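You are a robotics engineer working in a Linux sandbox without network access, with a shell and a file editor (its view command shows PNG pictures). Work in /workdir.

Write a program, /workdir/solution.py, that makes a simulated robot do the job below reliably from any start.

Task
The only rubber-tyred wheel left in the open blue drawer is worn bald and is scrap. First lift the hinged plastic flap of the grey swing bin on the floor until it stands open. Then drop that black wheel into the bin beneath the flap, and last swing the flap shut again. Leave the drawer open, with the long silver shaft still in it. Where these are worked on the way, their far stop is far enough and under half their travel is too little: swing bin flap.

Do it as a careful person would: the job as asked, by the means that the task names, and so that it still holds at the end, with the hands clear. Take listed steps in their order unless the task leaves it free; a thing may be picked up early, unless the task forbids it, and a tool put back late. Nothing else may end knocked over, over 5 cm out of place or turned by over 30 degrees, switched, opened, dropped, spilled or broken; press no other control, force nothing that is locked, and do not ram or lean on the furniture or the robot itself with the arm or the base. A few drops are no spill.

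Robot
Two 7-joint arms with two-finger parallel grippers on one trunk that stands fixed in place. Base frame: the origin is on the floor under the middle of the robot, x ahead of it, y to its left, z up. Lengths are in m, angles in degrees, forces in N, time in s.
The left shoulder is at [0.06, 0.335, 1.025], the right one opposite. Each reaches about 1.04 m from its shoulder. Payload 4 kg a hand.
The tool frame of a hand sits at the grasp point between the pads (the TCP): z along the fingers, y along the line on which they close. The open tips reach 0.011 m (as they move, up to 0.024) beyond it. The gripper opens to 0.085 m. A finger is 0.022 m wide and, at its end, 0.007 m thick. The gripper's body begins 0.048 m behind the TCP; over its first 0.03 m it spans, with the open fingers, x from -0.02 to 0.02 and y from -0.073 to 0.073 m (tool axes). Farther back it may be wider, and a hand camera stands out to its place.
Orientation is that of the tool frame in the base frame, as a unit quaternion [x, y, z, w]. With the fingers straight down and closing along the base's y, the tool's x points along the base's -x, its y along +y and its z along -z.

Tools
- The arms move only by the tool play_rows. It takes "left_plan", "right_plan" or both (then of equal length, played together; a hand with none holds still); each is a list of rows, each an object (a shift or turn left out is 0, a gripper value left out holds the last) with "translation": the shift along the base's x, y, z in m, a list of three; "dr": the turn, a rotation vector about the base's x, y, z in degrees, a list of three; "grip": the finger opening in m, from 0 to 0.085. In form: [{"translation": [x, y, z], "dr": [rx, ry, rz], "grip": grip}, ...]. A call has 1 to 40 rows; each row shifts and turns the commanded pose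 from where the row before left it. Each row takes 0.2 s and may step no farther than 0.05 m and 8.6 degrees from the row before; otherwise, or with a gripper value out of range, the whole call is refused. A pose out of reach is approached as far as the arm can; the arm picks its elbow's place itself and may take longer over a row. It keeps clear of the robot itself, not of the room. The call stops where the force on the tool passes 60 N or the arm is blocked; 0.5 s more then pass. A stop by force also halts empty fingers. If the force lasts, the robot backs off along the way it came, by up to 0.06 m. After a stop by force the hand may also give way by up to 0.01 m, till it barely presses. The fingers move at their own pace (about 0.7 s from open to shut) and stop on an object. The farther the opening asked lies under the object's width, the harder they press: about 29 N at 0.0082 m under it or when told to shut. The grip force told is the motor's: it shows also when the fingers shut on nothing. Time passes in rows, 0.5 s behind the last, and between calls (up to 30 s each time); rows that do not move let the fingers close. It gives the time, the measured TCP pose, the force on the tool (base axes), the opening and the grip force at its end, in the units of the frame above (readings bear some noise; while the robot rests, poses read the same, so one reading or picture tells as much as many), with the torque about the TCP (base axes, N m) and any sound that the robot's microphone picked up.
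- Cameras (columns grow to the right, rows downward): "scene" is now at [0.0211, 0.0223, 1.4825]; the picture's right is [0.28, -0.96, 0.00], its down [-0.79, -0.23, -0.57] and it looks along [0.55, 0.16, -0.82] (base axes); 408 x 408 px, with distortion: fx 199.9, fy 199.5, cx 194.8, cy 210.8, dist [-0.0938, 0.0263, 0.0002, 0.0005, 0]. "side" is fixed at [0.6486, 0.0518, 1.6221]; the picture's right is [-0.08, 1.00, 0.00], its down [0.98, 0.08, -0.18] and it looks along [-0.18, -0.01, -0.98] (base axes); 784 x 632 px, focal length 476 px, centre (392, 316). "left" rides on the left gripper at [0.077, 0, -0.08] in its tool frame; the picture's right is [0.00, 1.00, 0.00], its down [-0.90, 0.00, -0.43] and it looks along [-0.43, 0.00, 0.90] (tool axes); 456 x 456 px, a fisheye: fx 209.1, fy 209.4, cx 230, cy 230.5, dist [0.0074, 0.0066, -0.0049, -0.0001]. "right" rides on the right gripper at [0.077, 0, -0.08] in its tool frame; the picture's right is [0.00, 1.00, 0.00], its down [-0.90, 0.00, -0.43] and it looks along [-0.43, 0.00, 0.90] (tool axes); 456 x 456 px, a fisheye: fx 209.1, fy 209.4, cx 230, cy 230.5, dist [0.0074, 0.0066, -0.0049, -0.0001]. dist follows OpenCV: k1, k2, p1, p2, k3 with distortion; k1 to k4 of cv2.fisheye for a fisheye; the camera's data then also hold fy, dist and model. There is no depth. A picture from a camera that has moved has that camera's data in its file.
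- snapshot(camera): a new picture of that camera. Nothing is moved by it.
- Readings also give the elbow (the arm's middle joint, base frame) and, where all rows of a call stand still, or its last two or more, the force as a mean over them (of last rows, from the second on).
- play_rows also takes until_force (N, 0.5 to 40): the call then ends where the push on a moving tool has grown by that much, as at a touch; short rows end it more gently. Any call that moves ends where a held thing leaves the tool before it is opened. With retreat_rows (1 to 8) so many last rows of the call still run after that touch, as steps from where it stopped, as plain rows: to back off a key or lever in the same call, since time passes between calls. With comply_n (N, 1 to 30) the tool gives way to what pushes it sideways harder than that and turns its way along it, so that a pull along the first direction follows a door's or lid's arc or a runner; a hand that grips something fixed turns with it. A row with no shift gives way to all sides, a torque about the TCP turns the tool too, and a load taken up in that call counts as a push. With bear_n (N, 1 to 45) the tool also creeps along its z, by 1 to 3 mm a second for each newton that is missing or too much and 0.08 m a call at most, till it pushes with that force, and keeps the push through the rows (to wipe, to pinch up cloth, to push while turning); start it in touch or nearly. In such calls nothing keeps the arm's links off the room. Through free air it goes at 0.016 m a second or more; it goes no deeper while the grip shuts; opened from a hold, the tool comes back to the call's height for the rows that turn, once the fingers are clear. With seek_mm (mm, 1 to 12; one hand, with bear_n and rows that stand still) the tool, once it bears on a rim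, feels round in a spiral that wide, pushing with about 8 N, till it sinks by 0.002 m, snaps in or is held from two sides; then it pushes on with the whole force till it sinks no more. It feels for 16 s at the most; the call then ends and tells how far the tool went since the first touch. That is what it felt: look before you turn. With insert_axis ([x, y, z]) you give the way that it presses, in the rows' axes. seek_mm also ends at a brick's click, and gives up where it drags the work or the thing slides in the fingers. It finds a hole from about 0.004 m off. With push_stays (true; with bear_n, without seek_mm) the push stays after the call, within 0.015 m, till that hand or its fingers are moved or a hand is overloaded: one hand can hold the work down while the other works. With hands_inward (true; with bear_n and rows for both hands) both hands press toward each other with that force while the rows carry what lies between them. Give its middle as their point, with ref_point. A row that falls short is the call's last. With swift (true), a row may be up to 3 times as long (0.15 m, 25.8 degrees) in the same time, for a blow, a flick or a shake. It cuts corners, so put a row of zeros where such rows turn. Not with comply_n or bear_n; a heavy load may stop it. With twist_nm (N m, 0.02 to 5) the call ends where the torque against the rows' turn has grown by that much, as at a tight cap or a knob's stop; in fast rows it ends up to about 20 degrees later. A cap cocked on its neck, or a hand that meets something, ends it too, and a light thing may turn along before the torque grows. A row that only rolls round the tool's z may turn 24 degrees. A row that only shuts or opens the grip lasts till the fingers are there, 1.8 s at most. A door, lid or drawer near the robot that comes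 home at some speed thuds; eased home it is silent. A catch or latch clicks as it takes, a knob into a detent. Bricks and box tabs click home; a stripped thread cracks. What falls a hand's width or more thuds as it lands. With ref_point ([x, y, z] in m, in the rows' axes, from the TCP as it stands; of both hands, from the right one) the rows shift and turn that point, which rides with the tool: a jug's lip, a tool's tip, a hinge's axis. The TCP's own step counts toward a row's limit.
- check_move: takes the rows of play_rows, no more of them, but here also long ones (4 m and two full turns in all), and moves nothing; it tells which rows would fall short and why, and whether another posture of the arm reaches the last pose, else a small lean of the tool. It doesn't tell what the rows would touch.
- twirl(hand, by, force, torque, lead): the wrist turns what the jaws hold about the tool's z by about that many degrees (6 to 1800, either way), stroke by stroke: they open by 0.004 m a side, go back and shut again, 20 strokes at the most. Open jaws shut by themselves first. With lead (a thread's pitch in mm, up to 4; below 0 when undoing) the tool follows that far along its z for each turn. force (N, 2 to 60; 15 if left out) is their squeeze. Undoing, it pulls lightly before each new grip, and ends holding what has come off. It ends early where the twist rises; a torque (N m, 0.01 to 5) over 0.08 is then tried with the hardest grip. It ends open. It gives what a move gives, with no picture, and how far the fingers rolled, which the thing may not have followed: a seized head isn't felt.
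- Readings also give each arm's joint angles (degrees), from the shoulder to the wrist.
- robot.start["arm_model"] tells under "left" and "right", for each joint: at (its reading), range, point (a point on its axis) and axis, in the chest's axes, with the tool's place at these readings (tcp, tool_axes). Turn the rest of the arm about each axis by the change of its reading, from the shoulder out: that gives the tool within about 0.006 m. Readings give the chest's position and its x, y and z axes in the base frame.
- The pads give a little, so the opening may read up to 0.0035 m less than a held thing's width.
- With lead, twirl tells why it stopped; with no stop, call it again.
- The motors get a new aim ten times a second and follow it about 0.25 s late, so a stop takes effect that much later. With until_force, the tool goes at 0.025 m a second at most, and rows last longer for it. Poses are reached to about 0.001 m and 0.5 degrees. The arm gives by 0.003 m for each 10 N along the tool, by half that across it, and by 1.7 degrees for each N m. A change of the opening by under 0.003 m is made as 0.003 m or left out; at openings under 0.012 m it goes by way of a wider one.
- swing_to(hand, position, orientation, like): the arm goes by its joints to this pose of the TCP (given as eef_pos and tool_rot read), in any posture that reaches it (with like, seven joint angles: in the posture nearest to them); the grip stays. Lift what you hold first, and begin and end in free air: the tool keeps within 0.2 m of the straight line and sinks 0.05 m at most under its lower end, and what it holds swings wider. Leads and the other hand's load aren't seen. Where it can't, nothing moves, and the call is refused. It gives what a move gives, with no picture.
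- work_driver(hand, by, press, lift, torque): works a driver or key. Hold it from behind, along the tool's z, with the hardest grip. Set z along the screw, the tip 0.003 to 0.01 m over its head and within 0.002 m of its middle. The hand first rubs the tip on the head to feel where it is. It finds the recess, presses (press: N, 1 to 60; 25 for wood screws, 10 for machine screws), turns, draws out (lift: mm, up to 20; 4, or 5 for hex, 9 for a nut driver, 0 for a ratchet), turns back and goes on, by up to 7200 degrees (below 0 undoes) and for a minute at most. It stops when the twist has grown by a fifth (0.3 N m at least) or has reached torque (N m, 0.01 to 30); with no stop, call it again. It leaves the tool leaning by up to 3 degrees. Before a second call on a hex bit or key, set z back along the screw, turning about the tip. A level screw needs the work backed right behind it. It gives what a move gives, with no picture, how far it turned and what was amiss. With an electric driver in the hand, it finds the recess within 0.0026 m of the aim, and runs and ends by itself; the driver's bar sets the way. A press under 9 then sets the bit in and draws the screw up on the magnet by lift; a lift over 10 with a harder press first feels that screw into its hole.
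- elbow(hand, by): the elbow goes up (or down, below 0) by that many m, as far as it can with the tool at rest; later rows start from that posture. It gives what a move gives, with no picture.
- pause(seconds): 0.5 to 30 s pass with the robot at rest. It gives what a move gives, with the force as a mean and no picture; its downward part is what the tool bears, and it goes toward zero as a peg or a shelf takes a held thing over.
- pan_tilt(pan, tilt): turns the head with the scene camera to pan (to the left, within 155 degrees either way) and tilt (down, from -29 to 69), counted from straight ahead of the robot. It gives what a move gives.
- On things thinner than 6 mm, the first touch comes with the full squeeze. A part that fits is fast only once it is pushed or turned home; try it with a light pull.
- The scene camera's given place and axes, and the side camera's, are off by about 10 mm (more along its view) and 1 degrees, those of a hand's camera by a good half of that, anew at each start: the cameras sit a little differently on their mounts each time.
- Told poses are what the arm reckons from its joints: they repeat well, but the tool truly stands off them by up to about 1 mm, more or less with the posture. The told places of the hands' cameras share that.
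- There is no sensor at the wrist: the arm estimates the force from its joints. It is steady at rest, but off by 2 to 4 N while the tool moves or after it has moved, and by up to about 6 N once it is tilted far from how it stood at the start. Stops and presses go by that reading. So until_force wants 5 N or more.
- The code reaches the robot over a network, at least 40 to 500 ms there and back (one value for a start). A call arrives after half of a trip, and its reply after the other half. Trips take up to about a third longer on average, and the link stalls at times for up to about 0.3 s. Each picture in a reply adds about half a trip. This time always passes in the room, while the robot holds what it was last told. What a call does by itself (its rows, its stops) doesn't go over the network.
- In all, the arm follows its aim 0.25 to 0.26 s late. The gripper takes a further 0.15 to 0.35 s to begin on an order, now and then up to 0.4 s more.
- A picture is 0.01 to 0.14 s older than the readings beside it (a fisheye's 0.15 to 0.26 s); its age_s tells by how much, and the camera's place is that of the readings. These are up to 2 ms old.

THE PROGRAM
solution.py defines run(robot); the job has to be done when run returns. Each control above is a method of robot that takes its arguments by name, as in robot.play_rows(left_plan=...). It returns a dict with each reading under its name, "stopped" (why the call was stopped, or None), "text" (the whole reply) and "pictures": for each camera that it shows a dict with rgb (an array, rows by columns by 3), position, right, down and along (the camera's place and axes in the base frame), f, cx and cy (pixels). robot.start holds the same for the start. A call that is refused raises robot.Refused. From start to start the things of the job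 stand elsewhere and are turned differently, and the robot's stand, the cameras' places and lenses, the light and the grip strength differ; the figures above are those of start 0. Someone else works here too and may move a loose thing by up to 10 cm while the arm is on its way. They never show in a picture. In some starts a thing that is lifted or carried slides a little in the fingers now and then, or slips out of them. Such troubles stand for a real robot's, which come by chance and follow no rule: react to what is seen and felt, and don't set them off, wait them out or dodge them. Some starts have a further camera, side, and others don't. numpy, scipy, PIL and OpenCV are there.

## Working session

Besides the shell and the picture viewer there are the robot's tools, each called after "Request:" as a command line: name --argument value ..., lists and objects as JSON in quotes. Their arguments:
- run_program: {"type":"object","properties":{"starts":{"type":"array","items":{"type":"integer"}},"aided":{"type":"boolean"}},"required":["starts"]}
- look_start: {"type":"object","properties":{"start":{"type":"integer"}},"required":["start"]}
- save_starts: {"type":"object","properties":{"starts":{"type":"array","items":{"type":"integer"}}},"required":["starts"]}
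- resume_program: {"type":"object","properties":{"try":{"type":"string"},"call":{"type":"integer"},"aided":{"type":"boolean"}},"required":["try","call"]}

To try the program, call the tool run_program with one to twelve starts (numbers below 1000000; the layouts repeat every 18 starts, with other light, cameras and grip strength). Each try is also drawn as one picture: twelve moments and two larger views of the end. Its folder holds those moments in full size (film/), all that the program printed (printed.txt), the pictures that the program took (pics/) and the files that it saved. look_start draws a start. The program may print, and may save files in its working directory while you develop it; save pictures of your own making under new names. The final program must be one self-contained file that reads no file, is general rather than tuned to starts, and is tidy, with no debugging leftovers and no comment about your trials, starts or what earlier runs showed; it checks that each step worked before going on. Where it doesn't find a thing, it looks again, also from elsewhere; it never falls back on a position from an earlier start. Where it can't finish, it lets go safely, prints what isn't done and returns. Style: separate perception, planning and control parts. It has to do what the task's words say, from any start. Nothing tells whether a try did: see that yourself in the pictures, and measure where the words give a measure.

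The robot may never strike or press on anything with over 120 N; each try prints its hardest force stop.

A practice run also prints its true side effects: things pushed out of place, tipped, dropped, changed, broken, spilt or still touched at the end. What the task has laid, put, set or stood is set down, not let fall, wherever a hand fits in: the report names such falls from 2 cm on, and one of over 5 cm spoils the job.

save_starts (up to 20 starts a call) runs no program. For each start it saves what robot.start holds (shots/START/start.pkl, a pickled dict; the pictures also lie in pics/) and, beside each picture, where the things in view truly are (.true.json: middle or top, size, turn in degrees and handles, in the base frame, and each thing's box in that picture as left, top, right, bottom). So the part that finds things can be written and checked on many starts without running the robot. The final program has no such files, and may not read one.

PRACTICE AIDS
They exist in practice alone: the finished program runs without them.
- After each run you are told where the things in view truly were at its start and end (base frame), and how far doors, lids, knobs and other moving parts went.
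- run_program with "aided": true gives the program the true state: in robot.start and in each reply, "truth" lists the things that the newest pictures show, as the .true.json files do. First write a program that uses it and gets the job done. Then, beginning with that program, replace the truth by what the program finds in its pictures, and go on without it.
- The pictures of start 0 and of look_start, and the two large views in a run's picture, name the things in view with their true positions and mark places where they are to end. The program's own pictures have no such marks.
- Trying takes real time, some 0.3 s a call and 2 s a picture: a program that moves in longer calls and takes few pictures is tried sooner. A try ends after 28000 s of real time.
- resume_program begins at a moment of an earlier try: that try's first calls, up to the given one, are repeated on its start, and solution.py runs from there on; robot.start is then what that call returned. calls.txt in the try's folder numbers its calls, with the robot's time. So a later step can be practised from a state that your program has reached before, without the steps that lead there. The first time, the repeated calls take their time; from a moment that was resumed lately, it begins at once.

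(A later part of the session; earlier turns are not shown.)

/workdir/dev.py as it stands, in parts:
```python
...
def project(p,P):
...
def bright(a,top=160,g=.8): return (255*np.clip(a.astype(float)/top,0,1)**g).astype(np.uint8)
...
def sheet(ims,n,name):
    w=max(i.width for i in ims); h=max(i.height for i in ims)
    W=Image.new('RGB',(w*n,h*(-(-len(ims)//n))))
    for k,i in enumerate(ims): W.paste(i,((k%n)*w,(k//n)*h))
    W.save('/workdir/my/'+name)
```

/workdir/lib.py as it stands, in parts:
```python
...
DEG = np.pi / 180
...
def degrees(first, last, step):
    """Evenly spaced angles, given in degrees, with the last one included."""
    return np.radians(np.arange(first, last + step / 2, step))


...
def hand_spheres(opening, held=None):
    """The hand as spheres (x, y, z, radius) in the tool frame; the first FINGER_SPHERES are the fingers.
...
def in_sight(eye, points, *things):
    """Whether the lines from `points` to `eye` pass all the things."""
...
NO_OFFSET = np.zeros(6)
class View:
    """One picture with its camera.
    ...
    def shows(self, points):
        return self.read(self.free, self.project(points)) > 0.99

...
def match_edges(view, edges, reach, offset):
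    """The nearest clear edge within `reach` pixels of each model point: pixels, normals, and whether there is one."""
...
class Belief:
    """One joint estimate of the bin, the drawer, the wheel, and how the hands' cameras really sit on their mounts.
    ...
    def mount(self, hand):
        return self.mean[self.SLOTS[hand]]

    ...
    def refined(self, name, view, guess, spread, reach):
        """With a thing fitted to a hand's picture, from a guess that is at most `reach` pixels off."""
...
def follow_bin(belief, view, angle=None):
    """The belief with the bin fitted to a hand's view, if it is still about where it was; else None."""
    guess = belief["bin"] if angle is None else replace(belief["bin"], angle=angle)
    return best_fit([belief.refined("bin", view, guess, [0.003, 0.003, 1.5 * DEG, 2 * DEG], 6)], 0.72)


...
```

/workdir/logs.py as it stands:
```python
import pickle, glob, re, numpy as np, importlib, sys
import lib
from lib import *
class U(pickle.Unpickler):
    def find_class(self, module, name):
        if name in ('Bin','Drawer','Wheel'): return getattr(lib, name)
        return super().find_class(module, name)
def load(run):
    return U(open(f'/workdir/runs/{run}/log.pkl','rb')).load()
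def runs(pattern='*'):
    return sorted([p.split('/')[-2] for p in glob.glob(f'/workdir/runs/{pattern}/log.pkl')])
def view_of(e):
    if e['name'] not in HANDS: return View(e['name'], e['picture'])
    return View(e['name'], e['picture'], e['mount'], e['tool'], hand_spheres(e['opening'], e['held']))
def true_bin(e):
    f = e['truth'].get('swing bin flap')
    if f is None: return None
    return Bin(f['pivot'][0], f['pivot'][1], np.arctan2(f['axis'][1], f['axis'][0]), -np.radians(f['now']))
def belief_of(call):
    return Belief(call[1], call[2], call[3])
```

```bash
cd /workdir; for s in 008_start9 009_start17 008_start11 009_start16; do echo ===== $s; cut -c1-200 runs/$s/printed.txt | sed '/drop the wheel into/q' | grep -v '^    path'; done; grep -l "slipped" runs/*/printed.txt; grep -c "follow_bin.*None" runs/*/printed.txt
```

```text
===== 008_start9
t=0.0 cpu=2 approach Plan(right,None,op=0.085,cost=0.17,p=[ 0.728 -0.11   0.986],lean=14,q=[15. 49. -3. 45. -2. 73. 29.],goal=None)
  locate_drawer[3] Drawer(0.6419,-0.1455,-0.1,0.279) 80/95 0.3s
t=20.3 cpu=4 approach Plan(right,None,op=0.085,cost=0.08,p=[0.473 0.284 0.714],lean=14,q=[54. 69. -2. 52. -1. 45. 21.],goal=None)
  locate_bin[4] Bin(0.5036,0.3477,147.6,a=0.4) 138/154 ERR -0.4 -0.3 yaw -179.7 true angle 0.0 0.4s
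  tab signals [[0.0132, 0.0731]] 1
Done: find the drawer and the bin.
t=31.0 cpu=6 approach Plan(right,tab,op=0.085,cost=0.23,p=[0.429 0.23  0.487],lean=53,q=[ 55.  95.  -1.  84.   2. -53.   1.],goal=64.0)
  follow_bin[5] Bin(0.5046,0.3470,328.8,a=-0.1) 74/102 ERR 0.6 -1.0 yaw 1.5 true angle 0.0 0.1s
    rows right n=12  open=0.0851 F=[0.2, 1.5, 0.7] p=[0.4532, 0.262, 0.4571]
    rows right n=1 0.067 open=0.0752 F=[0.6, 1.9, 0.8] p=[0.4516, 0.2619, 0.4564]
    rows right n=24  open=0.0749 F=[-0.2, -1.6, -2.3] p=[0.4698, 0.2855, 0.5621]
    rows right n=1 0.085 open=0.0851 F=[-1.1, 1.1, 1.2] p=[0.4696, 0.287, 0.5626]
    rows right n=8  open=0.0851 F=[2.6, 1.6, 0.1] p=[0.4591, 0.2708, 0.6079]
t=60.8 cpu=8 approach Plan(right,None,op=0.085,cost=2.45,p=[0.517 0.188 0.693],lean=30,q=[ 26.  70. -25.  70.  -9.  29.   2.],goal=None)
  locate_bin[6] Bin(0.5083,0.3483,328.2,a=61.7) 89/107 ERR 0.3 0.3 yaw -0.3 true angle -61.6 2.9s
Done: lift the flap open.
t=66.7 cpu=12 approach Plan(right,None,op=0.085,cost=0.12,p=[ 0.72  -0.183  0.986],lean=14,q=[ 8. 44. -5. 53. -3. 69. 35.],goal=None)
  locate_drawer[7] Drawer(0.6422,-0.1432,-0.1,0.280) 93/104 0.3s
  locate_wheel[7] Wheel[ 0.735 -0.193] 56/60 ERR [-0.482  2.248  0.5  ] 0.1s
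  clutter 48 (array([ 0.732, -0.045]), array([ 0.847, -0.04 ])) [0.79, -0.045, 0.695]
t=77.2 cpu=14 approach Plan(right,floor,op=0.085,cost=4.73,p=[ 0.735 -0.193  0.799],lean=0,q=[12. 66.  0. 39. -0. 74.  9.],goal=None)
  locate_wheel[8] Wheel[ 0.735 -0.196] 56/60 ERR [-0.408 -0.684  0.5  ] 0.1s
  clutter 64 (array([ 0.732, -0.05 ]), array([ 0.847, -0.04 ])) [0.79, -0.045, 0.695]
    rows right n=20  open=0.0851 F=[1.2, 1.1, 1.0] p=[0.7344, -0.1952, 0.7085]
    rows right n=1 0.055 open=0.0703 F=[1.6, 0.8, 0.6] p=[0.7346, -0.1955, 0.709]
    rows right n=10  open=0.0703 F=[1.6, 0.0, -0.3] p=[0.7344, -0.1962, 0.7999]
t=92.5 cpu=14 approach Plan(right,floor,op=0.085,cost=21.83,p=[ 0.772 -0.314  0.799],lean=0,q=[ 3. 72.  7. 26. -7. 82. 61.],goal=None)
    rows right n=20  open=0.0699 F=[1.3, 1.0, 3.8] p=[0.7724, -0.3141, 0.7115]
    rows right n=1 0.085 open=0.0851 F=[-0.7, -0.4, 1.9] p=[0.7719, -0.314, 0.7093]
    rows right n=9  open=0.0851 F=[2.7, 0.5, -1.2] p=[0.7716, -0.3144, 0.7988]
t=106.9 cpu=15 approach Plan(right,None,op=0.085,cost=0.08,p=[ 0.72  -0.183  0.986],lean=14,q=[ 12.  44.   4.  53. -10.  70.  39.],goal=None)
  locate_drawer[9] Drawer(0.6418,-0.1436,-0.0,0.280) 91/105 0.3s
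  locate_wheel[9] Wheel[ 0.773 -0.313] 51/60 ERR [-0.463  1.133  0.5  ] 0.1s
  clutter 48 (array([ 0.732, -0.045]), array([ 0.847, -0.04 ])) [0.79, -0.045, 0.695]
t=112.1 cpu=17 approach Plan(right,floor,op=0.085,cost=4.15,p=[ 0.765 -0.304  0.8  ],lean=15,q=[ 12.  62.  11.  52.   4.  59. -59.],goal=None)
  locate_wheel[10] Wheel[ 0.773 -0.315] 51/60 ERR [-0.057 -1.445  0.5  ] 0.2s
  clutter 0  [0.79, -0.045, 0.695]
    rows right n=20  open=0.0851 F=[1.5, 1.1, 2.8] p=[0.7723, -0.3149, 0.7114]
    rows right n=1 0.055 open=0.0703 F=[0.4, 1.6, 2.1] p=[0.7723, -0.3147, 0.7114]
    rows right n=10  open=0.0699 F=[0.6, 0.8, 0.7] p=[0.7645, -0.3062, 0.8003]
t=131.8 cpu=17 approach Plan(right,None,op=0.085,cost=4.33,p=[0.582 0.352 0.592],lean=45,q=[ 45.  90. -14.  46.  -2.   1.  23.],goal=None)
  OFF by 0.0009 m, 9.2 deg
  follow_bin[11] Bin(0.5082,0.3464,328.6,a=62.0) 19/20 ERR 0.2 -1.6 yaw 0.0 true angle -61.6 0.1s
    rows right n=9  open=0.0699 F=[0.2, 2.2, 0.6] p=[0.5898, 0.3637, 0.5177]
    rows right n=1 0.085 open=0.0851 F=[-0.2, 2.1, 1.6] p=[0.589, 0.3639, 0.5172]
    TEXT play_rows heard: thud
    rows right n=6  open=0.0851 F=[-0.6, 1.3, 0.6] p=[0.5825, 0.3518, 0.5923]
t=149.6 cpu=19 approach Plan(left,None,op=0.085,cost=2.48,p=[0.533 0.345 0.796],lean=4,q=[ -5.  42.  -3.  95.  -0.  46. -27.],goal=None)
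  locate_bin[12] Bin(0.5055,0.3485,328.5,a=59.1) 90/106 ERR -2.5 0.5 yaw -0.1 true angle -61.6 3.3s
Done: drop the wheel into the bin.
===== 009_start17
t=0.0 cpu=3 approach Plan(right,None,op=0.085,cost=0.11,p=[ 0.666 -0.214  0.989],lean=12,q=[ 5. 37. -6. 65. -3. 67. 52.],goal=None)
  locate_drawer[3] Drawer(0.5926,-0.1932,-0.2,0.279) 103/106 0.4s
t=19.3 cpu=5 approach Plan(right,None,op=0.085,cost=0.12,p=[0.469 0.299 0.714],lean=14,q=[56. 71. -1. 48. -1. 47. 19.],goal=None)
  locate_bin[4] Bin(0.5052,0.3700,143.9,a=0.2) 142/154 ERR 1.2 2.0 yaw 180.0 true angle 0.0 0.5s
  tab signals [[0.0105, 0.0669]] 1
Done: find the drawer and the bin.
t=29.2 cpu=8 approach Plan(right,tab,op=0.085,cost=0.24,p=[0.423 0.258 0.487],lean=53,q=[ 66.  95.   8.  80.  -7. -48.  -9.],goal=64.0)
  follow_bin[5] None 0.1s
t=42.1 cpu=10 approach Plan(right,None,op=0.085,cost=0.12,p=[0.461 0.304 0.715],lean=14,q=[ 60.  71.   6.  48.  -7.  47. -10.],goal=None)
  locate_bin[6] Bin(0.5058,0.3713,324.0,a=-0.1) 149/154 ERR 1.8 3.3 yaw 0.0 true angle 0.0 3.8s
t=56.2 cpu=17 approach Plan(right,tab,op=0.085,cost=0.21,p=[0.424 0.259 0.488],lean=53,q=[ 66.  95.   8.  80.  -7. -47.  -9.],goal=64.0)
  follow_bin[7] None 0.1s
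    rows right n=12  open=0.0853 F=[1.5, -0.5, 0.1] p=[0.4478, 0.2905, 0.4572]
    rows right n=1 0.067 open=0.0748 F=[3.2, -1.6, -0.8] p=[0.4474, 0.2905, 0.4573]
    rows right n=24  open=0.0748 F=[0.9, -3.6, -1.1] p=[0.4641, 0.3135, 0.5601]
    rows right n=1 0.085 open=0.0853 F=[0.7, 0.1, -0.1] p=[0.4647, 0.315, 0.5615]
    rows right n=8  open=0.0853 F=[1.1, -0.7, -0.5] p=[0.4539, 0.299, 0.6075]
t=88.6 cpu=20 approach Plan(right,None,op=0.085,cost=2.46,p=[0.452 0.265 0.718],lean=21,q=[ 53.  62.  -2.  71.  -6.  27. -96.],goal=None)
  locate_bin[8] Bin(0.5057,0.3668,323.1,a=63.0) 80/104 ERR 1.7 -1.2 yaw -0.8 true angle -61.2 3.7s
Done: lift the flap open.
t=99.2 cpu=25 approach Plan(right,None,op=0.085,cost=0.11,p=[ 0.676 -0.146  0.99 ],lean=12,q=[ 21.  45.  -1.  50.  11.  80. -84.],goal=None)
  locate_drawer[9] Drawer(0.5948,-0.1945,-0.2,0.279) 97/107 0.4s
  locate_wheel[9] Wheel[ 0.707 -0.323] 50/60 ERR [ 2.242 -0.644  0.5  ] 0.2s
  clutter 66 (array([ 0.685, -0.432]), array([ 0.879, -0.091])) [0.74, -0.095, 0.695]
t=112.0 cpu=26 approach Plan(right,floor,op=0.085,cost=4.08,p=[ 0.707 -0.323  0.799],lean=0,q=[  0.  59.  -1.  55.   1.  65. -41.],goal=None)
  locate_wheel[10] Wheel[ 0.706 -0.322] 54/60 ERR [1.032 0.142 0.5  ] 0.2s
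  clutter 108 (array([ 0.649, -0.407]), array([ 0.879, -0.086])) [0.74, -0.095, 0.695]
    rows right n=20  open=0.0853 F=[1.1, -1.5, 0.3] p=[0.7056, -0.3227, 0.7087]
    rows right n=1 0.055 open=0.07 F=[0.8, 0.0, -0.3] p=[0.706, -0.3229, 0.7093]
    rows right n=9  open=0.07 F=[-0.3, -1.1, -1.2] p=[0.7058, -0.3211, 0.7988]
t=129.1 cpu=27 approach Plan(right,floor,op=0.085,cost=4.86,p=[ 0.774 -0.297  0.799],lean=0,q=[  4.  73.   6.  24.  -6.  83. -61.],goal=None)
    rows right n=20  open=0.07 F=[0.0, 0.7, 5.6] p=[0.7743, -0.2971, 0.7133]
    rows right n=1 0.085 open=0.0853 F=[1.0, 0.6, 0.9] p=[0.7743, -0.2971, 0.7134]
    rows right n=9  open=0.0853 F=[0.1, -0.9, -1.4] p=[0.7738, -0.2974, 0.7951]
t=142.5 cpu=29 approach Plan(right,None,op=0.085,cost=0.07,p=[ 0.681 -0.168  0.993],lean=9,q=[ 19.  44.   5.  51.   3.  79. -62.],goal=None)
  locate_drawer[11] Drawer(0.5946,-0.1948,-0.1,0.279) 99/106 0.3s
  locate_wheel[11] Wheel[ 0.776 -0.297] 51/60 ERR [ 2.083 -0.69   0.5  ] 0.2s
  clutter 108 (array([ 0.665, -0.427]), array([ 0.885, -0.006])) [0.74, -0.095, 0.695]
t=148.1 cpu=33 approach Plan(left,floor,op=0.085,cost=2.93,p=[ 0.748 -0.273  0.784],lean=52,q=[43. 74.  4. 49. -7.  5.  3.],goal=None)
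  locate_wheel[12] Wheel[ 0.774 -0.296] 39/60 ERR [-0.303 -0.112  0.5  ] 0.2s
  clutter 37 (array([ 0.654, -0.396]), array([ 0.875, -0.112])) [0.74, -0.095, 0.695]
    rows left n=19  open=0.0853 F=[1.0, -0.7, -1.4] p=[0.7727, -0.2959, 0.7114]
    rows left n=1 0.055 open=0.07 F=[0.0, -0.4, 1.8] p=[0.773, -0.2959, 0.7129]
    rows left n=9  open=0.07 F=[1.4, -2.2, 0.3] p=[0.7448, -0.2733, 0.7831]
t=180.4 cpu=35 approach Plan(left,None,op=0.085,cost=0.10,p=[0.548 0.42  0.596],lean=0,q=[ -9.  65.   3.  93.  -8.  21. -13.],goal=None)
  follow_bin[13] Bin(0.5042,0.3673,323.3,a=62.0) 49/60 ERR 0.2 -0.7 yaw -0.6 true angle -61.2 0.1s
    rows left n=19  open=0.07 F=[-2.0, -0.8, -0.8] p=[0.5466, 0.421, 0.4269]
    rows left n=1 0.085 open=0.0848 F=[-2.0, -1.1, 0.5] p=[0.5465, 0.4209, 0.4269]
    TEXT play_rows heard: thud
    rows left n=12  open=0.0848 F=[-0.8, -0.9, 0.6] p=[0.5462, 0.4203, 0.5959]
t=210.9 cpu=38 approach Plan(left,None,op=0.085,cost=2.43,p=[0.534 0.372 0.815],lean=5,q=[ -1.  41.   9.  94. -10.  50. -16.],goal=None)
  locate_bin[14] Bin(0.5031,0.3673,323.9,a=60.0) 87/106 ERR -1.9 -0.7 yaw 0.0 true angle -61.0 3.3s
Done: drop the wheel into the bin.
===== 008_start11
t=0.0 cpu=2 approach Plan(right,None,op=0.085,cost=0.15,p=[ 0.68  -0.22   0.989],lean=12,q=[ -0.  40. -14.  61.   3.  70.  50.],goal=None)
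  locate_drawer[3] Drawer(0.5921,-0.1937,-0.0,0.279) 89/105 0.3s
t=18.9 cpu=4 approach Plan(left,None,op=0.085,cost=0.13,p=[0.637 0.26  0.701],lean=12,q=[ 4. 55. -3. 92. -1. 21. -5.],goal=None)
  locate_bin[4] Bin(0.7091,0.2217,90.0,a=-0.4) 148/154 ERR 6.1 -1.3 yaw -0.0 true angle 0.0 0.4s
  tab signals [[0.0809, 0.0252]] 0
Done: find the drawer and the bin.
t=30.2 cpu=5 approach Plan(left,tab,op=0.085,cost=1.00,p=[0.787 0.222 0.506],lean=22,q=[ 12.  89.   6.  52.  -4.  19. -10.],goal=64.0)
  follow_bin[5] None 0.1s
t=38.7 cpu=9 approach Plan(left,None,op=0.085,cost=0.06,p=[0.669 0.224 0.705],lean=8,q=[ 11.  59.   1.  77.   1.  36. -11.],goal=None)
  locate_bin[6] Bin(0.7089,0.2220,89.9,a=0.0) 149/154 ERR 5.9 -1.0 yaw -0.1 true angle 0.0 2.9s
t=49.2 cpu=14 approach Plan(left,tab,op=0.085,cost=0.89,p=[0.786 0.222 0.507],lean=22,q=[ 12.  88.   6.  52.  -4.  18. -10.],goal=64.0)
  follow_bin[7] Bin(0.7055,0.2223,89.0,a=-0.1) 39/53 ERR 2.5 -0.7 yaw -1.0 true angle 0.0 0.1s
    rows left n=12  open=0.0853 F=[-1.4, -1.0, 0.3] p=[0.8023, 0.2206, 0.4607]
    rows left n=1 0.067 open=0.0748 F=[-1.2, 2.2, 0.6] p=[0.8025, 0.2209, 0.4609]
    rows left n=24  open=0.0748 F=[-2.0, -0.6, -2.4] p=[0.7694, 0.2208, 0.561]
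    rows left n=1 0.085 open=0.0848 F=[-2.3, -0.6, -2.6] p=[0.7695, 0.2208, 0.5611]
    rows left n=8  open=0.0848 F=[-1.4, -0.7, -0.1] p=[0.7211, 0.222, 0.574]
t=74.1 cpu=18 approach Plan(left,None,op=0.085,cost=2.48,p=[0.618 0.182 0.69 ],lean=25,q=[ 38.  58.  22. 101.   0.   5. -75.],goal=None)
  OFF by 0.0007 m, 4.8 deg
  locate_bin[8] Bin(0.7039,0.2238,89.1,a=60.6) 91/105 ERR 4.9 1.8 yaw 0.3 true angle -60.9 2.9s
Done: lift the flap open.
t=85.8 cpu=23 approach Plan(right,None,op=0.085,cost=0.10,p=[ 0.654 -0.221  0.987],lean=15,q=[ 5. 33. -4. 74. -3. 59.  7.],goal=None)
  locate_drawer[9] Drawer(0.5939,-0.1933,0.0,0.279) 92/112 0.3s
  locate_wheel[9] Wheel[ 0.781 -0.354] 59/60 ERR [1.791 1.228 0.5  ] 0.1s
  clutter 49 (array([ 0.679, -0.095]), array([ 0.799, -0.09 ])) [0.74, -0.095, 0.695]
t=101.7 cpu=24 approach Plan(right,floor,op=0.085,cost=0.61,p=[ 0.772 -0.346  0.8  ],lean=15,q=[  4.  60.   2.  54.  10.  54. -48.],goal=None)
  locate_wheel[10] Wheel[ 0.78  -0.355] 51/60 ERR [ 1.064 -0.094  0.5  ] 0.1s
  clutter 0  [0.74, -0.095, 0.695]
    rows right n=20  open=0.0853 F=[-0.2, -1.0, 1.3] p=[0.7801, -0.3541, 0.7114]
    rows right n=1 0.055 open=0.0704 F=[-0.8, -0.7, 1.1] p=[0.7801, -0.3529, 0.7117]
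    rows right n=9  open=0.0704 F=[-0.4, -1.0, 0.0] p=[0.7706, -0.3473, 0.799]
t=119.7 cpu=25 approach Plan(right,None,op=0.085,cost=0.49,p=[0.629 0.211 0.592],lean=45,q=[ 44.  81.   3.  70.   9. -17. -10.],goal=None)
  follow_bin[11] Bin(0.7029,0.2238,89.1,a=60.8) 53/60 ERR 3.9 1.8 yaw 0.2 true angle -60.9 0.1s
    rows right n=13  open=0.07 F=[0.6, 0.0, -0.3] p=[0.6371, 0.2208, 0.4872]
    rows right n=1 0.085 open=0.0853 F=[0.7, 0.4, 0.5] p=[0.6373, 0.2209, 0.4877]
    TEXT play_rows heard: thud
    rows right n=8  open=0.0853 F=[1.4, -0.1, 0.7] p=[0.6279, 0.2109, 0.5927]
t=140.5 cpu=27 approach Plan(right,None,op=0.085,cost=2.36,p=[0.607 0.188 0.704],lean=25,q=[ 52.  68.   9.  61.   9.  30. -11.],goal=None)
  locate_bin[12] Bin(0.7034,0.2238,89.3,a=58.7) 86/105 ERR 4.4 1.8 yaw 0.5 true angle -60.8 3.0s
Done: drop the wheel into the bin.
===== 009_start16
t=0.0 cpu=3 approach Plan(right,None,op=0.085,cost=0.15,p=[ 0.668 -0.163  0.975],lean=15,q=[  1.  41. -18.  63.   0.  66.  47.],goal=None)
  locate_drawer[3] Drawer(0.5931,-0.0935,-0.1,0.279) 105/106 0.4s
t=20.6 cpu=6 approach Plan(left,None,op=0.085,cost=0.54,p=[0.651 0.249 0.683],lean=27,q=[-21.  65. -28.  89.  -0.  19.  71.],goal=None)
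  locate_bin[4] Bin(0.7287,0.1494,6.2,a=-0.3) 126/150 ERR 2.7 -3.6 yaw -0.1 true angle 0.0 0.6s
  tab signals [[0.1673, 0.0067]] 0
Done: find the drawer and the bin.
t=34.0 cpu=14 approach Plan(right,tab,op=0.0,cost=4.20,p=[0.665 0.007 0.468],lean=65,q=[ 28. 105.  -1.  74.   2. -64. -89.],goal=25.0)
    rows right n=1 0.0 open=0.0 F=[-0.5, -0.7, -1.6] p=[0.2796, -0.5899, 1.0537]
  follow_bin[5] Bin(0.7277,0.1549,6.3,a=-0.5) 47/57 ERR 1.7 1.9 yaw -0.0 true angle 0.0 0.1s
    rows right n=14  open=0.0 F=[2.7, -2.7, -3.6] p=[0.7022, 0.0406, 0.4527]
    rows right n=12  open=0.0 F=[0.6, -3.2, -3.2] p=[0.7032, 0.0332, 0.5016]
    rows right n=9  open=0.0 F=[2.7, -2.9, -2.7] p=[0.6658, 0.0036, 0.5184]
t=73.5 cpu=18 approach Plan(left,None,op=0.085,cost=1.77,p=[0.659 0.25  0.681],lean=30,q=[-23.  66. -30.  92.  -0.  13. 136.],goal=None)
  OFF by 0.0005 m, 3.6 deg
  locate_bin[6] Bin(0.7275,0.1496,5.9,a=28.6) 105/116 ERR 1.5 -3.4 yaw -0.5 true angle -28.9 3.1s
t=101.3 cpu=42 approach Plan(right,tab,op=0.0,cost=3.81,p=[ 0.67  -0.012  0.517],lean=75,q=[ 30. 108.  21.  74.  12. -81. 160.],goal=46.0)
  follow_bin[7] Bin(0.7279,0.1544,6.1,a=27.8) 49/63 ERR 1.9 1.4 yaw -0.2 true angle -28.9 0.1s
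    rows right n=13  open=0.0 F=[0.8, -2.5, -0.7] p=[0.7037, 0.0324, 0.5065]
    rows right n=12  open=0.0 F=[2.9, -3.8, 0.2] p=[0.7027, 0.0459, 0.5399]
    rows right n=9  open=0.0 F=[2.2, -2.0, -0.6] p=[0.6697, 0.0037, 0.5485]
t=155.7 cpu=45 approach Plan(left,None,op=0.085,cost=1.93,p=[0.678 0.263 0.68 ],lean=30,q=[-22.  69. -27.  79. -10.  29.  19.],goal=None)
  locate_bin[8] Bin(0.7271,0.1510,6.0,a=47.7) 98/106 ERR 1.1 -2.0 yaw -0.3 true angle -48.5 3.2s
t=189.4 cpu=67 approach Plan(right,flap,op=0.0,cost=1.39,p=[ 0.59  -0.045  0.503],lean=75,q=[  14.  108.   12.   76. -136.   87.   -5.],goal=64.0)
  OFF by 0.0004 m, 3.2 deg
  follow_bin[9] None 0.1s
t=216.6 cpu=71 approach Plan(left,None,op=0.085,cost=1.93,p=[0.678 0.259 0.68 ],lean=30,q=[-24.  70. -31.  79.  -1.  29.  13.],goal=None)
  locate_bin[10] Bin(0.7272,0.1506,6.1,a=48.0) 101/106 ERR 1.2 -2.4 yaw -0.3 true angle -48.5 3.2s
t=235.2 cpu=82 approach Plan(right,flap,op=0.0,cost=1.35,p=[ 0.59  -0.045  0.504],lean=75,q=[  14.  108.   12.   76. -136.   87.   -5.],goal=64.0)
  OFF by 0.0007 m, 3.0 deg
  follow_bin[11] None 0.1s
    rows right n=13  open=0.0 F=[0.4, -1.7, -0.2] p=[0.6134, -0.0052, 0.4987]
    rows right n=12  open=0.0 F=[2.5, -3.2, -6.6] p=[0.6133, 0.0048, 0.5359]
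    rows right n=8  open=0.0 F=[-0.3, -1.9, -1.2] p=[0.5883, -0.0328, 0.5545]
t=274.5 cpu=85 approach Plan(left,None,op=0.085,cost=2.66,p=[0.678 0.255 0.684],lean=30,q=[-24.  70. -31.  79.  -1.  29.  12.],goal=None)
  locate_bin[12] Bin(0.7269,0.1505,5.9,a=61.2) 100/104 ERR 0.9 -2.5 yaw -0.4 true angle -62.0 3.0s
Done: lift the flap open.
t=295.8 cpu=91 approach Plan(right,None,op=0.085,cost=0.13,p=[ 0.658 -0.105  0.98 ],lean=12,q=[ 21.  40.  -0.  63.   0.  66. -21.],goal=None)
    rows right n=1 0.085 open=0.0853 F=[0.3, -1.9, -1.5] p=[0.6586, -0.1043, 0.9801]
  locate_drawer[13] Drawer(0.5955,-0.0945,0.1,0.278) 100/118 0.3s
  locate_wheel[13] Wheel[ 0.774 -0.244] 37/60 ERR [2.855 0.787 0.5  ] 0.2s
  clutter 50 (array([0.685, 0.004]), array([0.8  , 0.014])) [0.74, 0.005, 0.695]
t=311.9 cpu=94 approach Plan(left,floor,op=0.085,cost=1.12,p=[ 0.75  -0.216  0.784],lean=52,q=[ 24.  73. -23.  58.   2.   2.  26.],goal=None)
  OFF by 0.0009 m, 4.2 deg
  locate_wheel[14] Wheel[ 0.77  -0.245] 55/60 ERR [-1.035  0.262  0.5  ] 0.1s
  clutter 0  [0.74, 0.005, 0.695]
    rows left n=19  open=0.0853 F=[0.9, -0.2, 3.4] p=[0.7701, -0.2436, 0.7121]
    rows left n=1 0.055 open=0.0703 F=[1.3, -0.6, 2.8] p=[0.7697, -0.2436, 0.7114]
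    rows left n=10  open=0.0703 F=[0.5, -1.0, 2.6] p=[0.7462, -0.2164, 0.7839]
t=335.9 cpu=95 approach Plan(left,None,op=0.085,cost=0.20,p=[0.711 0.229 0.59 ],lean=30,q=[ -17.   80.  -28.   71.   -5.   21. -102.],goal=None)
  follow_bin[15] Bin(0.7270,0.1529,6.2,a=61.8) 71/80 ERR 1.0 -0.1 yaw -0.1 true angle -62.0 0.1s
    rows left n=19  open=0.0703 F=[-0.3, 1.3, 0.7] p=[0.716, 0.222, 0.4224]
    rows left n=1 0.085 open=0.0853 F=[-0.1, 0.9, 0.9] p=[0.7158, 0.222, 0.4224]
    TEXT play_rows heard: thud
    rows left n=12  open=0.0853 F=[-0.2, 0.8, 1.4] p=[0.7118, 0.2311, 0.5893]
t=369.0 cpu=98 approach Plan(left,None,op=0.085,cost=2.57,p=[0.728 0.204 0.713],lean=17,q=[ -2.  71. -14.  50.  -4.  59. -90.],goal=None)
  locate_bin[16] Bin(0.7274,0.1517,6.0,a=60.9) 100/105 ERR 1.4 -1.3 yaw -0.3 true angle -61.9 3.1s
Done: drop the wheel into the bin.
runs/002_start0/printed.txt:0
runs/003_start0/printed.txt:0
runs/004_start0/printed.txt:0
runs/005_start7/printed.txt:0
runs/006_start0/printed.txt:0
runs/007_start1/printed.txt:0
runs/007_start2/printed.txt:2
runs/007_start3/printed.txt:0
runs/007_start4/printed.txt:0
runs/007_start5/printed.txt:0
runs/007_start6/printed.txt:0
runs/008_start10/printed.txt:0
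runs/008_start11/printed.txt:1
runs/008_start12/printed.txt:1
runs/008_start7/printed.txt:0
runs/008_start8/printed.txt:1
runs/008_start9/printed.txt:0
runs/009_start13/printed.txt:1
runs/009_start14/printed.txt:0
runs/009_start15/printed.txt:0
runs/009_start16/printed.txt:6
runs/009_start17/printed.txt:2
```

```bash
cd /workdir; cat > fol.py <<'EOF'
from logs import *
from dev import *
import sys
def overlay(e,fit,name='bin',k=1.5,top=130,label=''):
    v=View(e['name'],e['picture'],fit.mount(e['name']),e['tool'],hand_spheres(e['opening'],e['held']))
    im=Image.fromarray(bright(e['picture']['rgb'],top)).resize((int(456*k),)*2,Image.BICUBIC); d=ImageDraw.Draw(im)
    th=fit[name]; ed=Belief.MODELS[name][1](th,v.position)
    ok=v.shows(ed.points)&in_sight(v.position,ed.points,th,*([] if name=='drawer' else [fit['drawer']]))
    ed=ed[ok]; found,n,m=match_edges(v,ed,2,NO_OFFSET); px=v.project(ed.points); good=m&(abs(np.sum((px-found)*n,1))<1)
    for (u,w),g in zip((px+.5)*k,good): d.ellipse([u-1.2,w-1.2,u+1.2,w+1.2],fill=(0,255,0) if g else (255,0,0))
    d.text((2,2),label+f' {fit.met}/{fit.seen}',fill=(255,255,0)); return im
if __name__=='__main__':
    ims=[]
    for r in runs():
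        for k,e in enumerate(load(r)):
            for c in e.get('calls',[]):
                if c[0]=='follow_bin':
                    b=belief_of(c); v=view_of(e); tb=true_bin(e)
                    if follow_bin(b,v) is None:
                        f=b.refined("bin", v, b['bin'], [0.003, 0.003, 1.5 * DEG, 2 * DEG], 6); x=f['bin']
                        print(r,k,f.met,f.seen,np.round([(x.x-tb.x)*1e3,(x.y-tb.y)*1e3,(np.degrees(x.yaw-tb.yaw)+180)%360-180,np.degrees(x.angle-tb.angle)],1))
                        ims.append(overlay(e,f,k=1.1,label=f'{r} {k}'))
    sheet(ims[:12],4,'fol.png')
EOF
python fol.py
```

```text
007_start2 7 28 45 [ 0.  -0.8 -0.6 -0.2]
007_start2 9 28 46 [-0.8 -0.8 -0.2 -0. ]
008_start11 5 37 53 [ 2.  -0.9 -0.2 -0.3]
008_start12 5 34 50 [1.4 1.8 0.2 0.9]
008_start8 21 56 78 [-0.4 -0.   0.1 -0.4]
009_start13 16 82 114 [-0.   0.3  0.1  0.1]
009_start16 9 42 69 [ 3.2  2.6 -0.1  0.3]
009_start16 11 41 69 [ 3.1  1.8 -0.3  0.1]
009_start16 17 51 77 [0.9 1.1 0.7 0. ]
009_start16 19 51 77 [0.5 0.6 0.8 0.1]
009_start16 21 64 93 [-0.4  2.5  0.2 -0.1]
009_start16 23 62 94 [ 0.3  0.9  0.3 -1.1]
009_start17 5 70 104 [ 1.4  2.  -0.8  0.4]
009_start17 7 69 104 [ 0.8  1.7 -0.8  0.4]
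```

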